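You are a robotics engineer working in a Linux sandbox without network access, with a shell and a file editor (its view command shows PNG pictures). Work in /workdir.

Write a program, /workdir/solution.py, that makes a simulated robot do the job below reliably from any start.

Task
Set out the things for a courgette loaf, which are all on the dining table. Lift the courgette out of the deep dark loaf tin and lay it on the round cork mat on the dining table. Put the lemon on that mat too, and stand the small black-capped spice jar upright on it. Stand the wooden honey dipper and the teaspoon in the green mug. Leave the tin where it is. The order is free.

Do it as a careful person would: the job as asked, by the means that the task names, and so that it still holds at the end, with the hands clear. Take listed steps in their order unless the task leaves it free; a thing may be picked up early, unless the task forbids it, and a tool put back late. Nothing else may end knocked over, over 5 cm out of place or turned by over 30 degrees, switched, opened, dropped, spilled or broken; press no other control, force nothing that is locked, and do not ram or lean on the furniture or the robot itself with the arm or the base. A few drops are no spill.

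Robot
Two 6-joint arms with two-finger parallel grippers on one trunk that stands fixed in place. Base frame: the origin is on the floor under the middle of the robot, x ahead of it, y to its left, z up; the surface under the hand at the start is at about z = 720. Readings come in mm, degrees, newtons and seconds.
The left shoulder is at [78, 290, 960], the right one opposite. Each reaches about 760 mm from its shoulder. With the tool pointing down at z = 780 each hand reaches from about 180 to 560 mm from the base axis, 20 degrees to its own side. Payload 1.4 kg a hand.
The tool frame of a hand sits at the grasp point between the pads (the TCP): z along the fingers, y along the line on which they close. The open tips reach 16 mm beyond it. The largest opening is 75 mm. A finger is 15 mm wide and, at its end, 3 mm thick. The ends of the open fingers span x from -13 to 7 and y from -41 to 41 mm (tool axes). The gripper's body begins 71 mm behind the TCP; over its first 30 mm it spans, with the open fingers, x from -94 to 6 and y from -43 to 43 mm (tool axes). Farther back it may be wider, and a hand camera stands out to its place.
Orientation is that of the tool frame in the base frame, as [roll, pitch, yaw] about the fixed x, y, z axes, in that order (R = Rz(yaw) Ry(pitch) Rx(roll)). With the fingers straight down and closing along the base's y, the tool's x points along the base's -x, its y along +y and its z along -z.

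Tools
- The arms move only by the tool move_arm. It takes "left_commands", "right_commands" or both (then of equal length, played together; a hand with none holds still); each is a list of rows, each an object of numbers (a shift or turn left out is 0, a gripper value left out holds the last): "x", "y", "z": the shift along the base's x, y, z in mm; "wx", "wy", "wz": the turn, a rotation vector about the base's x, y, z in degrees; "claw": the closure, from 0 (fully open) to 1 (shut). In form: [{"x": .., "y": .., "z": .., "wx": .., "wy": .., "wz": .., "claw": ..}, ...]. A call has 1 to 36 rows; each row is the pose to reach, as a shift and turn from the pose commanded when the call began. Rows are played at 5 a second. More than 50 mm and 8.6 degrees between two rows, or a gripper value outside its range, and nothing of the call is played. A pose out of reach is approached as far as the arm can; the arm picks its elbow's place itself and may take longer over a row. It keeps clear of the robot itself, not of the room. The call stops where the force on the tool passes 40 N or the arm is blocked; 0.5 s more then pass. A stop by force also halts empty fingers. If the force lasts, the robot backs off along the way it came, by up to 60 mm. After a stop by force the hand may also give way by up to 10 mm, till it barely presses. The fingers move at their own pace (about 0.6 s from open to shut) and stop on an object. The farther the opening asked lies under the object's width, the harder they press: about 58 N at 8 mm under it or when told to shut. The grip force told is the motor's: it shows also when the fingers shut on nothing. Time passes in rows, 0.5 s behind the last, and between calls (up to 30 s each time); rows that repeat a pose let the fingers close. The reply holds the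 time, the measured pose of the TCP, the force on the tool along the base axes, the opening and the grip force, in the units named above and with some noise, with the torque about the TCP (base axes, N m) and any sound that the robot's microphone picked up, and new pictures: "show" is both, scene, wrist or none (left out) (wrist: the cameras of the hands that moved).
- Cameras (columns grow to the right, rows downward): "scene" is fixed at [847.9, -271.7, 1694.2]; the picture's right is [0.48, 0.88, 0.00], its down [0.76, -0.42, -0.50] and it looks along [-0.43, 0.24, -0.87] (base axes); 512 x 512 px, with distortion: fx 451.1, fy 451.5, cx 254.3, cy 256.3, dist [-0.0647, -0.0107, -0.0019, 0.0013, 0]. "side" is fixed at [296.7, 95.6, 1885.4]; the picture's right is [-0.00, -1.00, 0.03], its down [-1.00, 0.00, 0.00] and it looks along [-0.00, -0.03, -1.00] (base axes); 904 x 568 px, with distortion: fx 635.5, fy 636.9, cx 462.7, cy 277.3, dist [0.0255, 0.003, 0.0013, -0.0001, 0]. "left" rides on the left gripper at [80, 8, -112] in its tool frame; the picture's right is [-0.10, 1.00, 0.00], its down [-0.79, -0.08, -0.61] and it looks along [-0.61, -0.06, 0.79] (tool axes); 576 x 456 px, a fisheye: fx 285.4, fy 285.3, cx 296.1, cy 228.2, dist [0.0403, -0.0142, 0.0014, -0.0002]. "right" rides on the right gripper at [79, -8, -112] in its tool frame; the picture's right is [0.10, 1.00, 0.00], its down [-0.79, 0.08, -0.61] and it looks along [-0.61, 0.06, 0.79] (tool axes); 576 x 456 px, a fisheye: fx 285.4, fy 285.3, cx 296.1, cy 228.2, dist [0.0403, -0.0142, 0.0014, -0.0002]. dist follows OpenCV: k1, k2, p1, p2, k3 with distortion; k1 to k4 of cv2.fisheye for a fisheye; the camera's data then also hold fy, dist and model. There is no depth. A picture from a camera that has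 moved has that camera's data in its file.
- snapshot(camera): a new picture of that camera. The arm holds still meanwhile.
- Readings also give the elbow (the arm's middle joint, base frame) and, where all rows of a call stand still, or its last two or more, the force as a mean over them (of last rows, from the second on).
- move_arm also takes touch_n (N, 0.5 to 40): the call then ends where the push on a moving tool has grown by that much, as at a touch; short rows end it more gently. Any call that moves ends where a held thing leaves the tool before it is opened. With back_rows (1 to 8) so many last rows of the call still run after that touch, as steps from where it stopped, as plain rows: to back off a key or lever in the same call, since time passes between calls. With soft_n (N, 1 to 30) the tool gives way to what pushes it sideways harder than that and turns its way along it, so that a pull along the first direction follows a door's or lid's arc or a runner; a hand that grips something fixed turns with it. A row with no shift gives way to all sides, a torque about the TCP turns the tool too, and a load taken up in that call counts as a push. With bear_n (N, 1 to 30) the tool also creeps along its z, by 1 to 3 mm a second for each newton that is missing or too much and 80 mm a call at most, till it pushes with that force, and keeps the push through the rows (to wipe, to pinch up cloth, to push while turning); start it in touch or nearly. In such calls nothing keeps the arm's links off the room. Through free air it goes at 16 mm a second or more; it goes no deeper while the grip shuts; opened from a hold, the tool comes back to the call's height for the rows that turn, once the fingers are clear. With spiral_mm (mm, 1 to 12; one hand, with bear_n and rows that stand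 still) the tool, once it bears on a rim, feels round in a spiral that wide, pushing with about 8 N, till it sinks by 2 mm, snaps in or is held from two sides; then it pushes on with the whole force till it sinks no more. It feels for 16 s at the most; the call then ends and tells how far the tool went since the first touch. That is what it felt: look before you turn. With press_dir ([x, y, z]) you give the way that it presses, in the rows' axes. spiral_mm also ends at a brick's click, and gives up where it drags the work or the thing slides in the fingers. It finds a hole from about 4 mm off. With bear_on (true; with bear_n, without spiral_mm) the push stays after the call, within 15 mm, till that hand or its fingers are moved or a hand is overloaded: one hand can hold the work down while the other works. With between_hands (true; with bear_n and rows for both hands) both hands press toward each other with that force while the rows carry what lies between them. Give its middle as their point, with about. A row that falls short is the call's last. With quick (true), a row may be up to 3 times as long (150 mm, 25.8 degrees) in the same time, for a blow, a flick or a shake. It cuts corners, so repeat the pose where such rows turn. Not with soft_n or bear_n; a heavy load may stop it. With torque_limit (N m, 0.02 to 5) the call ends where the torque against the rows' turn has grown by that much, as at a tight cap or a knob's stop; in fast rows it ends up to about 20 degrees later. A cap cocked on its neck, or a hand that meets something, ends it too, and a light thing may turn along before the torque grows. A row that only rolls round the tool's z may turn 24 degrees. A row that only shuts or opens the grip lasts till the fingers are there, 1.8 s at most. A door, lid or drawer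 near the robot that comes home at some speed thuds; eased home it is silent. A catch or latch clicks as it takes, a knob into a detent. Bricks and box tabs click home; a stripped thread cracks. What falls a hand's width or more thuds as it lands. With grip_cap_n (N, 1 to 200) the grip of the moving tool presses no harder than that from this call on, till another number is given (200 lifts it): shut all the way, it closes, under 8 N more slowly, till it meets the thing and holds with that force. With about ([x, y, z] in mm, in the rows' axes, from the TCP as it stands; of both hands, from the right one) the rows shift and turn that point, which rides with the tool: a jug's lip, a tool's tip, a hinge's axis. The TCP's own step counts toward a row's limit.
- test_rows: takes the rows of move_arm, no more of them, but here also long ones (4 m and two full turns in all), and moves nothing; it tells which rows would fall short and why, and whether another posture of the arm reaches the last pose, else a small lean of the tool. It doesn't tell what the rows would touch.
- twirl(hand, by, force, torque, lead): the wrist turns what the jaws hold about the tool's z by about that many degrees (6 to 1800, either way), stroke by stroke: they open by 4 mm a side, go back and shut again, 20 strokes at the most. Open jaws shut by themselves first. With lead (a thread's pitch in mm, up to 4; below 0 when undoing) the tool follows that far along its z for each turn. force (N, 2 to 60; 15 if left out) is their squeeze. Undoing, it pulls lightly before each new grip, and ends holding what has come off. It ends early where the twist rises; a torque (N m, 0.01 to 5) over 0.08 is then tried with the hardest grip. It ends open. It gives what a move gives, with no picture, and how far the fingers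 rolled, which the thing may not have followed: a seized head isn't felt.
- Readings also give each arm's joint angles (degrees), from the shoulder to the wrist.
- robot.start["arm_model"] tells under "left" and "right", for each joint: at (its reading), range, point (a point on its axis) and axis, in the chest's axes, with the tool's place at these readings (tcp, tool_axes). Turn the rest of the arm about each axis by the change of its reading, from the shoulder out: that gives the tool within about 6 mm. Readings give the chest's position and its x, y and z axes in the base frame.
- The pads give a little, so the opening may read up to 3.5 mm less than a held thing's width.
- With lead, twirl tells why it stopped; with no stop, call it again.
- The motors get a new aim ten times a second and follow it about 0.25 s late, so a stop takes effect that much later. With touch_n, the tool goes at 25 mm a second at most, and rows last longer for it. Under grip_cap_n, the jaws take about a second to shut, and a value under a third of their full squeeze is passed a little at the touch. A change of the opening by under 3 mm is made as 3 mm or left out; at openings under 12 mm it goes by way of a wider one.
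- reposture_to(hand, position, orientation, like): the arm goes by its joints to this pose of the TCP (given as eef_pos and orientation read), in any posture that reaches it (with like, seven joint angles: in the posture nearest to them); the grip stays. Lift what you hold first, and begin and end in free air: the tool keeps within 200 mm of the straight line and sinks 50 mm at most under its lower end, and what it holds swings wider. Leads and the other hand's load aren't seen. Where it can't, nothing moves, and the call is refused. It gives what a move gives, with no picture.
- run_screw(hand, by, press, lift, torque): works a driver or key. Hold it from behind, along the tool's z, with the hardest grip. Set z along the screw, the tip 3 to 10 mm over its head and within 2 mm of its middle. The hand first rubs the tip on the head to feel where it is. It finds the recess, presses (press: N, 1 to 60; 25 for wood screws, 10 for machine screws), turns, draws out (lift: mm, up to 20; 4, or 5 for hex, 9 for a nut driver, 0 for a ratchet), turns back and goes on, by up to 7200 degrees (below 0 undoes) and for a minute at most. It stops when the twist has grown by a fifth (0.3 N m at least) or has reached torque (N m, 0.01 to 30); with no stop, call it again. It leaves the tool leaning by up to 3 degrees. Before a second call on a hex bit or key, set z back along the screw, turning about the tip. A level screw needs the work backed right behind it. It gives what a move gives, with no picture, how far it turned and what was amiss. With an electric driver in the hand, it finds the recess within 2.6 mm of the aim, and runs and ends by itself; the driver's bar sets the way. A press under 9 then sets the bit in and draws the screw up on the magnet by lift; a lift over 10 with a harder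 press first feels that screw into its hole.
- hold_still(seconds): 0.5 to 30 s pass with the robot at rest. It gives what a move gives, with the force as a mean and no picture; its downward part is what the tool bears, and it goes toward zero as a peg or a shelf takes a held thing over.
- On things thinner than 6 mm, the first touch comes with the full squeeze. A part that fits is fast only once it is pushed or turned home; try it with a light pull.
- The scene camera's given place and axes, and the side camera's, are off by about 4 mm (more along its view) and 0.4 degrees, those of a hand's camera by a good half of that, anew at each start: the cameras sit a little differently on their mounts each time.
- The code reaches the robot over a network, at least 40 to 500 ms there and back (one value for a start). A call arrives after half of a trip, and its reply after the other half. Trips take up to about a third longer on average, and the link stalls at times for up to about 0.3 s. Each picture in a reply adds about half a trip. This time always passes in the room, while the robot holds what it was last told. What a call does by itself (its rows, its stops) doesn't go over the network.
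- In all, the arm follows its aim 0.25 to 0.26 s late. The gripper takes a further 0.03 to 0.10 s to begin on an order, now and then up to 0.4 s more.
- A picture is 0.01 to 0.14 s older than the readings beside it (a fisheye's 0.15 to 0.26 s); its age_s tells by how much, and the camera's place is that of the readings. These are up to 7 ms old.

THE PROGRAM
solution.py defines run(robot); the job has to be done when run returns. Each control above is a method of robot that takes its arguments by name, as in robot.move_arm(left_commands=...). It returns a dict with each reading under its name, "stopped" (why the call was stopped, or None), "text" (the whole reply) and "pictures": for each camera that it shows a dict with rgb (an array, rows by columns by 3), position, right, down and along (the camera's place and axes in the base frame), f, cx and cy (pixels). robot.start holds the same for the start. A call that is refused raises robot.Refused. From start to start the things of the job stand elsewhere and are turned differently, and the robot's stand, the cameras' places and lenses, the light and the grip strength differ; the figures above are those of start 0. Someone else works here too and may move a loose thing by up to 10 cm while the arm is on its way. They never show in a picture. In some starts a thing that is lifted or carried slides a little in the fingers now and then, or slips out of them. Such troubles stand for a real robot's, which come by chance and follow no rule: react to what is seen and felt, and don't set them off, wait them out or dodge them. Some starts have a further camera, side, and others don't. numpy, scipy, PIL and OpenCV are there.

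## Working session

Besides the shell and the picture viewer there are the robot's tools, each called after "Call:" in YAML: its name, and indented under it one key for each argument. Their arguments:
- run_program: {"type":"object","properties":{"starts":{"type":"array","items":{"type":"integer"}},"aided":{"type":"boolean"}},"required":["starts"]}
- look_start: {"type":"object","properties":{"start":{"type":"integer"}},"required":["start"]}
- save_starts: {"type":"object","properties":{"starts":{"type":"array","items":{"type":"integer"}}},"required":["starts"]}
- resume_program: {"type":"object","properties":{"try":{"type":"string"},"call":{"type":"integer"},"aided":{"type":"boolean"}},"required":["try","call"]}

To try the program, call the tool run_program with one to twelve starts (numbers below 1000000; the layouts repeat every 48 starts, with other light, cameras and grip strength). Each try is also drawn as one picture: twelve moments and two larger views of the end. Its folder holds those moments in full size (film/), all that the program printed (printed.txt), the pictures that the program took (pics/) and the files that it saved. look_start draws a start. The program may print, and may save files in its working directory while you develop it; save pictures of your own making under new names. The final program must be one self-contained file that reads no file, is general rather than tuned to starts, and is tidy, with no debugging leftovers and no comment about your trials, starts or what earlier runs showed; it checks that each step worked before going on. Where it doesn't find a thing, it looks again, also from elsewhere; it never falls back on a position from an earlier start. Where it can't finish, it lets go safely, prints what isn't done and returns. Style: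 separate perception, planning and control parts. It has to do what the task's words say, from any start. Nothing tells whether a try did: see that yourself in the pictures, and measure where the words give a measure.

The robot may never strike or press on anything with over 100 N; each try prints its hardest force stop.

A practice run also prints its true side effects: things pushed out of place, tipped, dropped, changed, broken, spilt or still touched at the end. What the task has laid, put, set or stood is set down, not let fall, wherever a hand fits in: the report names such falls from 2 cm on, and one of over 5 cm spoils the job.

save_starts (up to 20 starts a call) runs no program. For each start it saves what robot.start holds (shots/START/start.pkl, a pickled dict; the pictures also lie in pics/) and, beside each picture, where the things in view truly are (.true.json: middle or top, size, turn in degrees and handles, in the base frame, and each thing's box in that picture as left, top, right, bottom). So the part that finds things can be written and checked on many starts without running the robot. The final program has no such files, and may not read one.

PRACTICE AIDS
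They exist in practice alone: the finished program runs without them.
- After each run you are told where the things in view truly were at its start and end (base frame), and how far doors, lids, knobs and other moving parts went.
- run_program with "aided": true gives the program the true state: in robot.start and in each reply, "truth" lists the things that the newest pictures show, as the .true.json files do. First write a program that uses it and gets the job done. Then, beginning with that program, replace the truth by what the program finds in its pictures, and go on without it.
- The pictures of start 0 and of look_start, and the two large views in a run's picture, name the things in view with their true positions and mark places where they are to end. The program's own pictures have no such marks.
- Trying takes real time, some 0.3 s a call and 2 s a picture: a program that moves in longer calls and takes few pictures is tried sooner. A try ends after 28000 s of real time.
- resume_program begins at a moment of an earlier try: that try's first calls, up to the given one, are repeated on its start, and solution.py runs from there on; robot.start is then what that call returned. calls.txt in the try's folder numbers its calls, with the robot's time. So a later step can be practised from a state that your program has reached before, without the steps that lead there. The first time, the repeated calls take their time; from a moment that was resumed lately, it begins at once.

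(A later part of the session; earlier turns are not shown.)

```bash
cd /workdir; ls -la . dev dev/parts; cat dev/parts/p0_geometry.py
```

```text
.:
total 36
drwxr-xr-x  7 agent agent 4096 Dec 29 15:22 .
drwxr-xr-x 22 root  root  4096 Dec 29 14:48 ..
drwxr-xr-x  3 agent agent 4096 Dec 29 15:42 dev
drwxr-xr-x  2 agent agent 4096 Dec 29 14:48 pics
drwxr-xr-x  5 agent agent 4096 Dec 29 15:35 runs
drwxr-xr-x 62 agent agent 4096 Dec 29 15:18 shots
-rw-r--r--  1 agent agent 6396 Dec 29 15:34 solution.py
drwxr-xr-x  3 agent agent 4096 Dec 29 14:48 start0

dev:
total 14444
drwxr-xr-x 3 agent agent    4096 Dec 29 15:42 .
drwxr-xr-x 7 agent agent    4096 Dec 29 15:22 ..
-rw-r--r-- 1 agent agent 2195365 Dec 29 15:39 a.png
-rw-r--r-- 1 agent agent   48610 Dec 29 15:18 all.txt
-rw-r--r-- 1 agent agent     316 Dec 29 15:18 common.py
-rw-r--r-- 1 agent agent    3859 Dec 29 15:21 geo.py
-rw-r--r-- 1 agent agent 3473363 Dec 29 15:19 m_scene0.png
-rw-r--r-- 1 agent agent 3551903 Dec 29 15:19 m_scene1.png
-rw-r--r-- 1 agent agent 2535929 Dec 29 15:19 m_side0.png
-rw-r--r-- 1 agent agent 2621941 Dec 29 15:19 m_side1.png
-rw-r--r-- 1 agent agent    2635 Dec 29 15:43 o1.txt
-rw-r--r-- 1 agent agent    2656 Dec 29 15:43 o2.txt
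drwxr-xr-x 2 agent agent    4096 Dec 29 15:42 parts
-rw-r--r-- 1 agent agent    1170 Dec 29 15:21 probe1.py
-rw-r--r-- 1 agent agent    1552 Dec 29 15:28 probe2.py
-rw-r--r-- 1 agent agent     869 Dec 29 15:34 probe3.py
-rw-r--r-- 1 agent agent    1668 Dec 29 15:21 probe_lib.py
-rw-r--r-- 1 agent agent    8211 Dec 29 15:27 reg.py
-rw-r--r-- 1 agent agent  120925 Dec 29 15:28 reg_004_start1.pkl
-rw-r--r-- 1 agent agent   79622 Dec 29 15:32 reg_005_start1.pkl
-rw-r--r-- 1 agent agent   43565 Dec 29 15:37 reg_006_start10.pkl
-rw-r--r-- 1 agent agent     683 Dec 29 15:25 t1.py
-rw-r--r-- 1 agent agent     463 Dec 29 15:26 t2.py
-rw-r--r-- 1 agent agent    1558 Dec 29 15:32 t3.py
-rw-r--r-- 1 agent agent    2508 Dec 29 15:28 t4.py
-rw-r--r-- 1 agent agent    1219 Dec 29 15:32 t5.py
-rw-r--r-- 1 agent agent    1807 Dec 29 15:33 t6.py
-rw-r--r-- 1 agent agent     369 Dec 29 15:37 t7.py
-rw-r--r-- 1 agent agent    2100 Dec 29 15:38 t8.py
-rw-r--r-- 1 agent agent     617 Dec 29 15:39 t9.py
-rw-r--r-- 1 agent agent    1961 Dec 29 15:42 tp.py

dev/parts:
total 40
drwxr-xr-x 2 agent agent  4096 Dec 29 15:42 .
drwxr-xr-x 3 agent agent  4096 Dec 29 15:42 ..
-rw-r--r-- 1 agent agent 15307 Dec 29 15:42 p0_geometry.py
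-rw-r--r-- 1 agent agent 15011 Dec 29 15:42 p2_planning.py
"""Set out the things for a courgette loaf.

The file has five parts: geometry (rotations, cameras, the arm, the shapes of
the things), perception (where the hands and the things truly are), planning
(grasps, places and paths), control (driving an arm) and the job itself.
Lengths are in mm, angles in degrees, all in the robot's base frame.
"""
import copy
from dataclasses import dataclass, replace

import cv2
import numpy as np
from scipy.spatial.transform import Rotation

# ----------------------------------------------------------------------------
# Geometry
# ----------------------------------------------------------------------------

X, Y, Z = np.eye(3)
TABLE_Z = 720.0
MAT_Z = 726.0
MAT_RADIUS = 180.0


def length(v):
    return np.linalg.norm(v, axis=-1)


def unit(v):
    v = np.asarray(v, float)
    return v / np.maximum(length(v), 1e-9)[..., None]


def dot(a, b):
    return (a * b).sum(-1)


def rotation(vector):
    """Rotation matrices of rotation vectors."""
    vector = np.asarray(vector, float)
    matrices = Rotation.from_rotvec(vector.reshape(-1, 3), degrees=True).as_matrix()
    return matrices.reshape(vector.shape[:-1] + (3, 3))


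def turn(axis, angle):
    return rotation(axis * np.asarray(angle, float)[..., None])


def rotation_vector(matrix):
    return Rotation.from_matrix(matrix).as_rotvec(degrees=True)


def apply(matrix, v):
    return (matrix @ np.asarray(v, float)[..., None])[..., 0]


def transposed(matrix):
    return np.swapaxes(matrix, -1, -2)


def heading(angle):
    angle = np.radians(angle)
    return np.stack([np.cos(angle), np.sin(angle), np.zeros_like(angle)], -1)


def azimuth(v):
    return np.degrees(np.arctan2(v[..., 1], v[..., 0]))


def angle_between(a, b):
    return np.degrees(np.arccos(np.clip(dot(unit(a), unit(b)), -1, 1)))


def grid(*values):
    """Every combination of the values, as one flat array for each argument."""
    return [g.ravel() for g in np.meshgrid(*[np.asarray(v, float) for v in values], indexing="ij")]


def circle(centre, radius, z, count):
    """Points of a level circle and their outward normals."""
    normals = heading(np.arange(count) * 360.0 / count)
    return np.array([centre[0], centre[1], z]) + radius * normals, normals


@dataclass
class Pose:
    """A position and an orientation, or arrays of them."""
    p: np.ndarray
    R: np.ndarray

    def __getitem__(self, index):
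        return Pose(self.p[index], self.R[index])

    def __mul__(self, other):
        return Pose(self.p + apply(self.R, other.p), self.R @ other.R)

    def inverse(self):
        return Pose(-apply(transposed(self.R), self.p), transposed(self.R))

    def shifted(self, shift):
        p = self.p + shift
        return Pose(p, np.broadcast_to(self.R, p.shape + (3,)))

    def place(self, points):
        """Points given in this frame, in the base frame."""
        return self.p[..., None, :] + points @ transposed(self.R)

    def towards(self, other, parts):
        """Poses on the straight way to another pose."""
        parts = np.asarray(parts, float)[:, None]
        swing = rotation_vector(other.R @ self.R.T)
        return Pose(self.p + parts * (other.p - self.p), rotation(parts * swing) @ self.R)


class Camera:
    """A picture with its lens and its pose."""

    def __init__(self, picture):
        self.rgb = np.asarray(picture["rgb"])
        axes = np.array([picture["right"], picture["down"], picture["along"]], float).T
        self.pose = Pose(np.array(picture["position"], float), Rotation.from_matrix(axes).as_matrix())
        self.focal = np.array([picture["f"], picture.get("fy", picture["f"])], float)
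        self.middle = np.array([picture["cx"], picture["cy"]], float)
        self.dist = np.append(np.array(picture.get("dist", []), float), np.zeros(5))[:5]
        self.fisheye = picture.get("model") == "fisheye"

    def at(self, pose):
        moved = copy.copy(self)
        moved.pose = pose
        return moved

    def _fisheye_gain(self, angle):
        k, a = self.dist, angle * angle
        return 1 + a * (k[0] + a * (k[1] + a * (k[2] + a * k[3])))

    def _distorted(self, x, y):
        k1, k2, p1, p2, k3 = self.dist
        r = np.minimum(x * x + y * y, 1.5)
        gain = 1 + r * (k1 + r * (k2 + r * k3))
        return np.stack([x * gain + 2 * p1 * x * y + p2 * (r + 2 * x * x),
                         y * gain + 2 * p2 * x * y + p1 * (r + 2 * y * y)], -1)

    def project(self, points):
        local = (points - self.pose.p) @ self.pose.R
        if self.fisheye:
            radius = length(local[..., :2]) + 1e-9
            angle = np.arctan2(radius, local[..., 2])
            flat = local[..., :2] * (angle * self._fisheye_gain(np.minimum(angle, 1.6)) / radius)[..., None]
        else:
            depth = np.maximum(local[..., 2], 1.0)
            flat = self._distorted(local[..., 0] / depth, local[..., 1] / depth)
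        return flat * self.focal + self.middle

    def rays(self, pixels):
        flat = (np.asarray(pixels, float) - self.middle) / self.focal
        if self.fisheye:
            radius = angle = length(flat) + 1e-9
            for _ in range(4):
                angle = radius / self._fisheye_gain(angle)
            local = np.concatenate([flat * (np.sin(angle) / radius)[..., None], np.cos(angle)[..., None]], -1)
        else:
            ideal = flat
            for _ in range(6):
                ideal = ideal + flat - self._distorted(ideal[..., 0], ideal[..., 1])
            local = unit(np.concatenate([ideal, np.ones_like(ideal[..., :1])], -1))
        return local @ self.pose.R.T

    def on_plane(self, pixels, z):
        """Where the pixels' rays meet a level plane; far away if they miss it."""
        rays = self.rays(pixels)
        return self.pose.p + rays * ((z - self.pose.p[2]) / np.minimum(rays[..., 2], -1e-3))[..., None]

    def shows(self, pixels, border=3):
        height, width = self.rgb.shape[:2]
        inside = ((pixels >= border) & (pixels <= np.array([width, height]) - 1 - border)).all(-1)
        if self.fisheye:
            inside &= length((pixels - self.middle) / self.focal) < 1.06
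        return inside

    def pixels(self):
        height, width = self.rgb.shape[:2]
        return np.stack(np.meshgrid(np.arange(width), np.arange(height)), -1).astype(float)


# The arm. Its joints are azimuth, shoulder, elbow, wrist pitch, wrist yaw and
# roll, counted alike on both sides; at zero it points straight up.
SIDE = {"left": 1, "right": -1}
SHOULDER_OFFSET = 20.0
UPPER_ARM = 264.0
FOREARM = np.array([-60.0, 0.0, 245.0])
WRIST_LINK = 74.0
WRIST_TO_TCP = np.array([44.0, 0.0, 166.3])
JOINT_LOW = np.array([-145.0, -85.0, 27.0, -87.0, -75.0, -117.0])
JOINT_HIGH = np.array([145.0, 115.0, 165.0, 87.0, 75.0, 117.0])
FULL_OPENING = 75.0


def arm_base(side):
    return np.array([60.0, 300.0 * SIDE[side], 960.0])


def joints_from_reading(side, angles):
    mirror = -SIDE[side]
    return np.array([mirror * angles[0], angles[1], angles[3], angles[4],
                     mirror * (angles[5] - 90), mirror * angles[6]])


def arm_frames(side, q):
    """The elbow, the frame behind the wrist's pitch joint, and the tool."""
    frame = turn(Z, q[..., 0])
    shoulder = arm_base(side) + SHOULDER_OFFSET * frame[..., 0]
    elbow = shoulder + UPPER_ARM * (frame @ turn(Y, q[..., 1]))[..., 2]
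    wrist = Pose(elbow + frame @ turn(Y, q[..., 1] + q[..., 2]) @ FOREARM, frame @ turn(Y, q[..., 1:4].sum(-1)))
    axes = wrist.R @ turn(X, q[..., 4]) @ turn(Z, q[..., 5])
    return elbow, wrist, Pose(wrist.p + WRIST_LINK * wrist.R[..., 2] + axes @ WRIST_TO_TCP, axes)


def tool_pose(side, q):
    return arm_frames(side, q)[2]


def joints_for(side, tool):
    """Inverse kinematics with the elbow up; NaN where the pose is out of reach."""
    centre = tool.p - tool.R @ WRIST_TO_TCP - arm_base(side)
    swing = np.arctan2(centre[..., 1], centre[..., 0])
    outward = heading(np.degrees(swing))
    across = np.cross(Z, outward)
    fingers = tool.R[..., 2]
    pitch = np.arctan2(dot(fingers, outward), fingers[..., 2]) % (2 * np.pi)
    yaw = np.arcsin(np.clip(-dot(fingers, across), -1, 1))
    yaw_axis = outward * np.cos(pitch)[..., None] - Z * np.sin(pitch)[..., None]
    roll = np.arctan2(-dot(yaw_axis, tool.R[..., 1]), dot(yaw_axis, tool.R[..., 0]))
    out = length(centre[..., :2]) - SHOULDER_OFFSET - WRIST_LINK * np.sin(pitch)
    up = centre[..., 2] - WRIST_LINK * np.cos(pitch)
    forearm = length(FOREARM)
    cosine = (out ** 2 + up ** 2 - UPPER_ARM ** 2 - forearm ** 2) / (2 * UPPER_ARM * forearm)
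    bend = np.arccos(np.where(np.abs(cosine) <= 1, cosine, np.nan))
    shoulder = np.arctan2(out, up) - np.arctan2(forearm * np.sin(bend), UPPER_ARM + forearm * np.cos(bend))
    elbow = bend - np.arctan2(FOREARM[0], FOREARM[2])
    return np.degrees(np.stack([swing, shoulder, elbow, pitch - shoulder - elbow, yaw, roll], -1))


# A finger, from its tip back: z, the least and greatest x, and its thickness.
FINGER_SECTIONS = np.array([[16, -6, 4, 2.5], [0, -20, 6, 4], [-12, -29, 6, 6], [-30, -43, 6, 13],
                            [-42, -52, 6, 19], [-53, -94, 6, 23], [-68, -94, 6, 23]], float)


def finger_corners(opening, sign):
    """The corners of one finger's sections, in the tool frame."""
    return np.array([[(x, sign * (opening / 2 + y), z) for x in (back, front) for y in (0, thickness)]
                     for z, back, front, thickness in FINGER_SECTIONS])


def finger_balls(opening):
    """Balls (x, y, z, radius) that cover the front of both fingers."""
    balls = []
    for z in (14, 7, 0, -8, -16, -24, -32, -40):
        back, front, thickness = (np.interp(-z, -FINGER_SECTIONS[:, 0], FINGER_SECTIONS[:, k]) for k in (1, 2, 3))
        radius = max(thickness / 2, 2.0)
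        for x in np.linspace(back + radius, front - radius, 2 if z > -10 else 3):
            balls += [(x, sign * (opening / 2 + thickness / 2), z, radius) for sign in (-1, 1)]
    return np.array(balls)


def body_balls(side, opening):
    """Balls that cover the rest of the hand and its camera, with some room to spare."""
    balls = [(x, sign * (opening / 2 + 12), -60, 15) for x in (-4, -24, -44, -64, -84) for sign in (-1, 1)]
    balls += [(x, y, -80, 19) for x in (-9, -32, -56, -79) for y in (-28, 0, 28)]
    balls += [(-44, 0, z, 36) for z in (-110, -138, -166)]
    balls += [(x, 8 * SIDE[side], -120, radius) for x, radius in ((5, 11), (30, 11), (55, 11), (84, 21))]
    return np.array(balls, float)


def arm_balls(side, q, opening):
    """Centres and radii of balls that cover the hand's body, the wrist and the forearm."""
    elbow, wrist, tool = arm_frames(side, q)
    body = body_balls(side, opening)
    motors = np.array([[-45, 0, WRIST_LINK, 40], [-72, 0, WRIST_LINK, 40], [0, 0, 35, 42], [0, 0, 0, 52]])
    forearm = elbow[..., None, :] + np.array([[0.3], [0.55], [0.8]]) * (wrist.p - elbow)[..., None, :]
    centres = np.concatenate([tool.place(body[:, :3]), wrist.place(motors[:, :3]), forearm], -2)
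    return centres, np.concatenate([body[:, 3], motors[:, 3], [55.0] * 3])


# The things, as outlines turned about their axis: (place along it, radius).
OUTLINES = {name: np.array(outline, float) for name, outline in {
    "courgette": [(-104, 12), (-98, 20), (-70, 23), (0, 22), (55, 19.5), (78, 14.5), (91, 8), (104, 5.5)],
    "lemon": [(-41, 3), (-35, 13), (-25, 22.5), (-12, 27.7), (0, 29), (12, 27.7), (25, 22.5), (35, 13), (41, 3)],
    "orange": [(-35, 8), (-29, 22), (-17, 33.5), (0, 38), (17, 33.5), (29, 22), (35, 8)],
    "jar": [(-42.5, 21), (9, 22), (23, 16), (25.5, 18.5), (42.5, 18.5)],
    "dipper": [(-70, 2.5), (-64, 4.4), (22, 3.8), (35, 8), (39, 11.5), (57, 11.5), (66, 8), (70, 2.5)],
    "spoon": [(-70, 3), (-64, 4.4), (20, 2.3), (28, 3), (35, 10.5), (47, 14.5), (60, 11), (70, 3)],
    "mug": [(-44, 36), (-38, 37.5), (44, 38)],
    "mat": [(-3, MAT_RADIUS), (3, MAT_RADIUS)],
}.items()}
UTENSILS = ("spoon", "dipper")
TIN_RIM = np.array([125.0, 65.0, 35.0])
TIN_FLOOR = np.array([100.0, 42.0])
TIN_FLARE = np.array([15.0, 13.0])
MUG_INNER_RADIUS = 34.5
MUG_FLOOR = TABLE_Z + 6
MUG_RIM = TABLE_Z + 88
MUG_HANDLE = np.array([[48, 0, 28, 9], [64, 0, 24, 9], [71, 0, 10, 9], [71, 0, -6, 9], [62, 0, -22, 9]], float)
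BEAM_CENTRE = np.array([40.0, 0.0, 836.0])
BEAM_HALF = np.array([128.0, 432.0, 33.0])


@dataclass
class Thing:
    """A thing's middle and its axis. The tin's axis runs along it; the mug's
    handle points along facing."""
    name: str
    centre: np.ndarray
    axis: np.ndarray
    facing: float = 0.0

    @property
    def outline(self):
        return OUTLINES[self.name]

    def radius_at(self, along):
        return np.interp(along, *self.outline.T)

    def frame(self):
        """Its x is the thing's axis and its y is level."""
        level = np.cross(Z, self.axis) if abs(self.axis[2]) < 0.98 else np.cross(self.axis, X)
        level = unit(level)
        return Pose(self.centre, np.stack([self.axis, level, np.cross(self.axis, level)], -1))

    def moved(self, pose):
        """This thing, given in the pose's frame, in the base frame."""
        return replace(self, centre=pose.p + pose.R @ self.centre, axis=pose.R @ self.axis)

    def balls(self):
        """Balls (place along the axis, radius) that fill the thing."""
        end = self.outline[-1, 0]
        along = np.linspace(-end, end, 15)[1:-1]
        return along, np.minimum(self.radius_at(along), end - np.abs(along) + 2)

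    def lowest(self):
        along, radius = self.outline.T
        if self.name == "spoon":
            radius = radius * 0.45
        return (self.centre[2] + along * self.axis[2] - radius * length(self.axis[:2])).min()

    def resting(self, z):
        return replace(self, centre=self.centre + Z * (z - self.lowest()))

    def distance(self, points):
        """How far the points are outside the thing."""
        if self.name == "tin":
            local = np.abs((points - self.centre) @ self.frame().R)
            height = points[..., 2] - TABLE_Z - 4
            hollow = (TIN_FLOOR + TIN_FLARE * (height / 66)[..., None] - local[..., :2]).min(-1)
            return np.maximum(box_distance(local - TIN_RIM), np.minimum(hollow, height))
        along = (points - self.centre) @ self.axis
        across = np.sqrt(np.maximum(dot(points - self.centre, points - self.centre) - along ** 2, 0))
        radial = across - self.radius_at(along)
        if self.name == "mug":
            radial = np.maximum(radial, MUG_INNER_RADIUS - across)
        distance = box_distance(np.stack([radial, np.abs(along) - self.outline[-1, 0]], -1))
        if self.name == "mug":
            for ball in MUG_HANDLE:
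                middle = self.centre + turn(Z, self.facing) @ ball[:3]
                distance = np.minimum(distance, length(points - middle) - ball[3])
        return distance


def box_distance(excess):
    return length(np.maximum(excess, 0)) + np.minimum(excess.max(-1), 0)


def lying(name, xy, direction, z=TABLE_Z):
    """A thing at rest on its side; the dipper's thick head lifts that end."""
    slope = 0.068 if name == "dipper" else 0.0
    return Thing(name, np.array([xy[0], xy[1], z]), unit(heading(direction) + slope * Z)).resting(z)


def standing(name, xy, z=TABLE_Z):
    return Thing(name, np.array([xy[0], xy[1], z]), Z).resting(z)
```

```bash
cd /workdir/dev; cat parts/p2_planning.py; cat tp.py; cat common.py
```

```text
# ----------------------------------------------------------------------------
# Planning
# ----------------------------------------------------------------------------

LEAST_CLEARANCE = 2.5
HOVER = 75.0
OPENING = {"courgette": 60.0, "lemon": 75.0, "jar": 70.0, "dipper": 34.0, "spoon": 26.0}
PAD_POINT = {"courgette": (-4, 0, 4), "lemon": (-8, 0, -4), "jar": (-8, 0, -4),
             "dipper": (-5, 0, 10), "spoon": (-5, 0, 10)}
MAT_SPOTS = {"courgette": (0, -70), "lemon": (-70, 55), "jar": (55, 65)}


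@dataclass
class Grasp:
    """Tool poses that take a thing, with the way up from there and a cost; one or many."""
    tool: Pose
    lift: np.ndarray
    cost: np.ndarray

    def __getitem__(self, index):
        return Grasp(self.tool[index], self.lift[index], self.cost[index])


@dataclass
class Spot:
    """Frames in which a thing may end, with the way back from there and a cost; one or many."""
    frame: Pose
    entry: np.ndarray
    cost: np.ndarray

    def __getitem__(self, index):
        return Spot(self.frame[index], self.entry[index], self.cost[index])


def crowding(clearance, wanted=14.0):
    return np.where(clearance < LEAST_CLEARANCE, np.inf, 6 * (np.maximum(wanted - clearance, 0) / wanted) ** 2)


class Planner:
    """Chooses grasps, places and paths for one arm among the known things."""

    def __init__(self, side, scene, joint_error):
        self.side = side
        self.scene = scene
        self.joint_error = joint_error

    def joints(self, tool):
        return joints_for(self.side, tool)

    def strain(self, q):
        """A cost that grows near the joints' limits and is infinite beyond them."""
        motors = q - self.joint_error
        room = np.nan_to_num(np.minimum(motors - JOINT_LOW, JOINT_HIGH - motors), nan=-1.0)
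        cost = (np.maximum(1 - room / [10, 10, 22, 10, 20, 10], 0) ** 2).sum(-1) * 3
        return np.where(room.min(-1) < 0, np.inf, cost)

    def _gap(self, centres, radii, skip=(), floor=True):
        """The least distance of balls from the robot's trunk, the things and the table."""
        gap = box_distance(np.abs(centres - BEAM_CENTRE) - BEAM_HALF) - 3
        gap = np.minimum(gap, length((centres - arm_base(self.side))[..., :2]) - 55)
        for name, thing in self.scene.things.items():
            if name not in skip and (floor or name != "mat"):
                gap = np.minimum(gap, thing.distance(centres))
        if floor:
            gap = np.minimum(gap, centres[..., 2] - TABLE_Z)
        return (gap - radii).min(-1)

    def hand_gap(self, q, opening, around=None, held=None):
        """The arm's clearance. The fingers may be at a thing that they are around,
        and then also at the table."""
        skip = (held,)
        fingers = finger_balls(opening)
        tips = tool_pose(self.side, q).place(fingers[:, :3])
        return np.minimum(self._gap(*arm_balls(self.side, q, opening), skip) + 3,
                          self._gap(tips, fingers[:, 3], skip + (around,), floor=around is None))

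    def load_gap(self, thing, centres, axes, skip=(), floor=True):
        along, radii = thing.balls()
        points = centres[..., None, :] + along[:, None] * axes[..., None, :]
        return self._gap(points, radii, (thing.name,) + tuple(skip), floor)

    # Grasps

    def _grasp_samples(self, thing):
        """Where along the thing to take it, how far the fingers lean along it, how
        far they are swung round it and which way the camera faces, with a cost."""
        if thing.name in UTENSILS:
            along, lean, swing, flip = grid([-48, -38, -26, -10, 10], np.arange(-40, 46, 5),
                                            [-32, -24, -16, -8, 0, 8, 16, 24, 32], [1, -1])
            cost = (swing / 16) ** 2 + 0.03 * np.abs(along + 42)
        elif thing.name == "jar" and abs(thing.axis[2]) > 0.8:
            along, lean, swing, flip = grid([0, 5], np.arange(-90, -19, 5), np.arange(0, 360, 10), [1, -1])
            cost = ((lean + 65) / 35) ** 2 + 0.03 * along
        else:
            places = {"courgette": [-35, -22, -10, 5], "lemon": [0], "jar": [-8]}[thing.name]
            along, lean, swing, flip = grid(places, np.arange(-50, 51, 5), np.arange(-48, 49, 8), [1, -1])
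            cost = (lean / 35) ** 2 + (swing / 25) ** 2 + (thing.name == "courgette") * ((along + 10) / 15) ** 2
        return along, lean, swing, flip, cost

    def _settled(self, thing, tool):
        """Raises or lowers tools along their fingers so that these touch the table for
        a thin thing, and stay above it for a thick one."""
        fingers = finger_balls(OPENING[thing.name])
        height = (tool.place(fingers[:, :3])[..., 2] - fingers[:, 3]).min(-1) - self.scene.support(thing)
        if thing.name in UTENSILS and thing.lowest() < self.scene.support(thing) + 6 and abs(thing.axis[2]) < 0.2:
            drop = height
        else:
            drop = np.minimum(height - 5, 0)
        return tool.shifted(tool.R[..., 2] * (drop / np.maximum(-tool.R[..., 2, 2], 0.3))[..., None]), drop

    def grasps(self, thing, limit=500):
        along, lean, swing, flip, cost = self._grasp_samples(thing)
        down = np.stack([X, -Y, -Z], -1)
        axes = thing.frame().R @ turn(X, swing) @ turn(Y, -lean) @ down @ turn(Z, 90 - 90 * flip)
        tool = Pose(thing.centre + along[:, None] * thing.axis - apply(axes, PAD_POINT[thing.name]), axes)
        tool, drop = self._settled(thing, tool)
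        cost = cost + np.where(drop < -11, np.inf, (np.minimum(drop, 0) / 6) ** 2)
        ways = [tool.shifted(-back * axes[..., 2]) for back in (0, 25, 50, HOVER)]
        cost = cost + np.max([self.strain(self.joints(way)) for way in ways], 0)
        keep = np.flatnonzero(np.isfinite(cost))
        gap = np.min([self.hand_gap(self.joints(way[keep]), OPENING[thing.name], around=thing.name)
                      for way in ways], 0, initial=np.inf) if len(keep) else np.zeros(0)
        cost = cost[keep] + crowding(gap)
        order = np.argsort(cost)[:limit]
        order = order[np.isfinite(cost[order])]
        return self._with_lifts(thing, tool[keep[order]], cost[order])

    def _with_lifts(self, thing, tool, cost):
        """Adds to each grasp the best way to lift the thing clear."""
        if not len(cost):
            return Grasp(tool, np.zeros((0, 3)), cost)
        in_tin = self.scene.in_tin(thing)
        height = TABLE_Z + 82 - thing.lowest() if in_tin else 35.0
        back = -tool.R[..., 2] / np.maximum(-tool.R[..., 2, 2], 0.6)[..., None]
        lifts = [np.broadcast_to(Z, back.shape)] + ([] if in_tin else [back, np.broadcast_to(Z + 0.9 * X, back.shape)])
        width = 2 * thing.radius_at(0)
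        costs = []
        for rank, lift in enumerate(lifts):
            extra = np.zeros(len(cost))
            for part in (0.5, 1.0):
                q = self.joints(tool.shifted(part * height * lift))
                gap = self.hand_gap(np.nan_to_num(q), width, thing.name, thing.name)
                if not in_tin:
                    load = self.load_gap(thing, thing.centre + part * height * lift, thing.axis, floor=False)
                    gap = np.minimum(gap, load + 6)
                extra = np.maximum(extra, self.strain(q) + crowding(gap))
            costs.append(0.5 * extra + 0.3 * rank)
        best = np.argmin(costs, 0)
        grasps = Grasp(tool, height * np.array(lifts)[best, np.arange(len(cost))], cost + np.min(costs, 0))
        return grasps[np.isfinite(grasps.cost)]

    def regrasp(self, grasp, old, new):
        """The same grasp on a thing that has proved to lie a little elsewhere."""
        swing = 0.0 if abs(old.axis[2]) > 0.8 else (azimuth(new.axis) - azimuth(old.axis) + 180) % 360 - 180
        tool = Pose(new.centre, turn(Z, swing)) * grasp.tool.shifted(-old.centre)
        tool = self._settled(new, tool)[0]
        for back in (0, 25, 50):
            q = self.joints(tool.shifted(-back * tool.R[:, 2]))
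            if np.isinf(self.strain(q)) or self.hand_gap(q, OPENING[new.name], around=new.name) < 0.5:
                return None
        return replace(grasp, tool=tool)

    # Places

    def _spots_on(self, thing, xy, z, cost, rolls):
        """Frames of a thing at rest at level places, in every direction."""
        upright = thing.name == "jar"
        index, direction, roll = grid(np.arange(len(xy)), np.arange(0, 360, 15), [0] if upright else rolls)
        index = index.astype(int)
        rest = standing(thing.name, (0, 0), z) if upright else lying(thing.name, (0, 0), 0.0, z)
        axes = turn(Z, direction) @ rest.frame().R @ turn(X, roll)
        centres = np.column_stack([xy[index], np.full(len(index), rest.centre[2])])
        gap = self.load_gap(thing, centres, axes[..., 0], floor=False)
        cost = cost[index] + crowding(gap - 8, 40.0) + (roll / 40) ** 2
        return Spot(Pose(centres, axes), np.tile(35 * Z, (len(index), 1)), cost)

    def spots_on_mat(self, thing):
        middle = self.scene.things["mat"].centre[:2]
        offsets = np.column_stack(grid(np.arange(-120, 121, 24), np.arange(-120, 121, 24)))
        offsets = offsets[length(offsets) < 125]
        cost = (length(offsets - MAT_SPOTS[thing.name]) / 60) ** 2
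        spots = self._spots_on(thing, middle + offsets, MAT_Z, cost, [0])
        along, radii = thing.balls()
        points = spots.frame.p[:, None] + along[:, None] * spots.frame.R[:, None, :, 0]
        inside = MAT_RADIUS - (length(points[..., :2] - middle) + radii).max(-1)
        spots.cost = spots.cost + crowding(inside - 18, 25.0)
        return spots[np.isfinite(spots.cost)]

    def spots_on_table(self, thing):
        """Free places on the bare table, where a thing can be laid to be taken anew."""
        xy = np.column_stack(grid(np.arange(260, 640, 35), np.arange(-260, 500, 35)))
        xy = xy[(self.scene.edge_room(xy) > 60) & (length(xy - arm_base(self.side)[:2]) < 560)]
        spots = self._spots_on(thing, xy, TABLE_Z, length(xy - thing.centre[:2]) / 150, [0])
        ends = spots.frame.place(np.outer(thing.outline[[0, -1], 0], X))[..., :2]
        off_mat = (length(ends - self.scene.things["mat"].centre[:2]) - MAT_RADIUS).min(-1)
        spots.cost = spots.cost + crowding(np.minimum(self.scene.edge_room(ends).min(-1) - 25, off_mat - 25), 25.0)
        return spots[np.isfinite(spots.cost)]

    def spots_in_mug(self, thing):
        """Frames of a utensil that stands head down in the mug, leaning a little."""
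        mug = self.scene.things["mug"]
        lean, towards, aside, spin = grid([0, 9, 17], np.arange(0, 360, 30), [-11, 0, 11], np.arange(0, 360, 15))
        keep = (lean > 0) | (aside != 0) | (towards == 0)
        lean, towards, aside, spin = lean[keep], towards[keep], aside[keep], spin[keep]
        axes = turn(Z, towards) @ turn(Y, 90 + lean) @ turn(X, spin)
        middle = np.array([*mug.centre[:2], MUG_FLOOR + 45]) + aside[:, None] * heading(towards + 90)
        tips = middle + axes[..., 0] * (44 / np.cos(np.radians(lean)))[:, None]
        centres = tips - thing.outline[-1, 0] * axes[..., 0]
        entry = -axes[..., 0] * ((MUG_RIM + 16 - MUG_FLOOR) / np.cos(np.radians(lean)))[:, None]
        along, radii = thing.balls()
        wall = np.full(len(lean), np.inf)
        other = np.full(len(lean), np.inf)
        for part in np.linspace(0, 1, 6):
            points = (centres + part * entry)[:, None] + along[:, None] * axes[:, None, :, 0]
            if part > 0:
                wall = np.minimum(wall, (mug.distance(points) - radii).min(-1))
            other = np.minimum(other, self.load_gap(thing, centres + part * entry, axes[..., 0], ("mug",), False))
        cost = crowding(wall, 20.0) + (np.maximum(6 - other, 0) / 8) ** 2 + 0.4 * (lean == 0)
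        spots = Spot(Pose(centres, axes), entry, cost)
        return spots[np.isfinite(cost)]

    def _place_costs(self, thing, hold, spots, start):
        """Costs, as far as the joints tell, of bringing holds (tool poses in the
        thing's frame) to spots."""
        tool = spots.frame * hold
        q = self.joints(tool)
        cost = spots.cost + np.maximum(self.strain(q), self.strain(self.joints(tool.shifted(spots.entry))))
        return cost + np.nan_to_num(length((q - start) / [150, 150, 150, 120, 80, 200]))

    def _place_gaps(self, thing, tool, entry):
        width = 2 * thing.radius_at(-20)
        opening = release_opening(thing.name, width)
        ways = [(tool, opening), (tool.shifted(0.5 * entry), width), (tool.shifted(entry), width),
                (tool.shifted(-30 * tool.R[..., 2]), opening), (tool.shifted(-60 * tool.R[..., 2]), opening)]
        costs = []
        for way, spread in ways:
            q = self.joints(way)
            gap = self.hand_gap(np.nan_to_num(q), spread, thing.name, thing.name)
            costs.append(crowding(gap) + np.where(np.isinf(self.strain(q)), np.inf, 0))
        return np.max(costs, 0)

    def _cheapest(self, thing, holds, spots, pairs, costs):
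        """Checks pairs of a hold and a spot for clearance, from the cheapest on."""
        order = np.argsort(costs)
        order = order[np.isfinite(costs[order])][:3600]
        best, lowest = None, np.inf
        for first in range(0, len(order), 200):
            batch = order[first:first + 200]
            if costs[batch[0]] >= lowest - 0.3:
                break
            hold, spot = holds[pairs[0][batch]], spots[pairs[1][batch]]
            total = costs[batch] + self._place_gaps(thing, spot.frame * hold, spot.entry)
            if total.min() < lowest:
                best, lowest = batch[total.argmin()], total.min()
        return best, lowest

    def pick_and_place(self, thing, grasps, spots):
        """The best grasp and spot with their cost, or None."""
        if not len(grasps.cost) or not len(spots.cost):
            return None
        holds = thing.frame().inverse() * grasps.tool
        count = min(len(grasps.cost) * len(spots.cost), 120000)
        chosen = np.random.default_rng(0).choice(len(grasps.cost) * len(spots.cost), count, replace=False)
        pairs = np.divmod(chosen, len(spots.cost))
        start = self.joints(grasps.tool)[pairs[0]]
        costs = grasps.cost[pairs[0]] + self._place_costs(thing, holds[pairs[0]], spots[pairs[1]], start)
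        best, cost = self._cheapest(thing, holds, spots, pairs, costs)
        return None if best is None else (grasps[pairs[0][best]], spots[pairs[1][best]], cost)

    def place(self, thing, tool, spots):
        """The best spot for a thing that is in the hand, or None."""
        if not len(spots.cost):
            return None
        hold = thing.frame().inverse() * tool
        pairs = np.zeros(len(spots.cost), int), np.arange(len(spots.cost))
        costs = self._place_costs(thing, hold, spots, self.joints(tool))
        best, _ = self._cheapest(thing, hold[None], spots, pairs, costs)
        return None if best is None else spots[best]


def release_opening(name, width):
    return min(width + (12 if name in UTENSILS else 20), FULL_OPENING)


import sys,time
from common import *
src=open('parts/p0_geometry.py').read()+open('parts/p2_planning.py').read()
exec(src)
np.set_printoptions(precision=0,suppress=True,linewidth=200)
NAMES={'courgette':'courgette','lemon':'lemon','honey dipper':'dipper','teaspoon':'spoon'}
class Sc:
    def __init__(s,t):
        s.things={}
        for k,n in NAMES.items(): s.things[n]=lying(n,t[k]['centre'],t[k]['yaw'],724 if n=='courgette' else 720)
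        c=np.array(t['loaf tin']['centre']); s.things['tin']=Thing('tin',c,heading(-90.))
        s.tc=c[:2]+[359,-110]
        s.things['orange']=standing('orange',c[:2]+[330,-60])
        s.things['mat']=standing('mat',t['round place mat']['centre']); s.things['jar']=standing('jar',t['jar of cinnamon']['centre'])
        m=t['stoneware mug']; s.things['mug']=replace(standing('mug',np.array(m['centre'])-19.5*heading(m['yaw'])),facing=m['yaw'])
    def in_tin(s,t): return (np.abs((t.centre-s.things['tin'].centre)@s.things['tin'].frame().R)[:2]<[115,55]).all()
    def support(s,t): return 724 if s.in_tin(t) else 726 if length((t.centre-s.things['mat'].centre)[:2])<180 else 720
    def edge_room(s,xy): return 567-length(xy-s.tc)
if __name__=='__main__':
  for s in eval(sys.argv[1]):
    sc=Sc(truth(s)); line='%2d'%s; t0=time.time()
    for n,side in (('courgette','right'),('lemon','right'),('jar','right'),('spoon','left'),('dipper','left')):
        P=Planner(side,sc,np.zeros(6)); th=sc.things[n]; G=P.grasps(th)
        S=P.spots_in_mug(th) if n in UTENSILS else P.spots_on_mat(th)
        r=P.pick_and_place(th,G,S)
        if r is None: line+=' | %s NONE g%d'%(n[:3],len(G.cost)); continue
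        g,sp,c=r; a=g.tool.R.T@th.axis
        line+=' | %s %4.1f(%4.1f)'%(n[:3],c,g.cost)
        if n in UTENSILS: line+=' a%4.0f s%3.0f'%(np.degrees(np.arctan2(a[0],a[2])),(g.tool.p-th.centre)@th.axis)
        sc.things[n]=Thing(n,sp.frame.p,sp.frame.R[:,0])
    print(line,'%.0fs'%(time.time()-t0),flush=True)
import pickle, json, numpy as np, cv2, os, glob
def load(s):
    return pickle.load(open(f'/workdir/shots/{s}/start.pkl','rb'))
def truth(s):
    t={}
    for f in glob.glob(f'/workdir/shots/{s}/pics/*.true.json'):
        for th in json.load(open(f))['things']:
            t.setdefault(th['name'],th)
    return t
```

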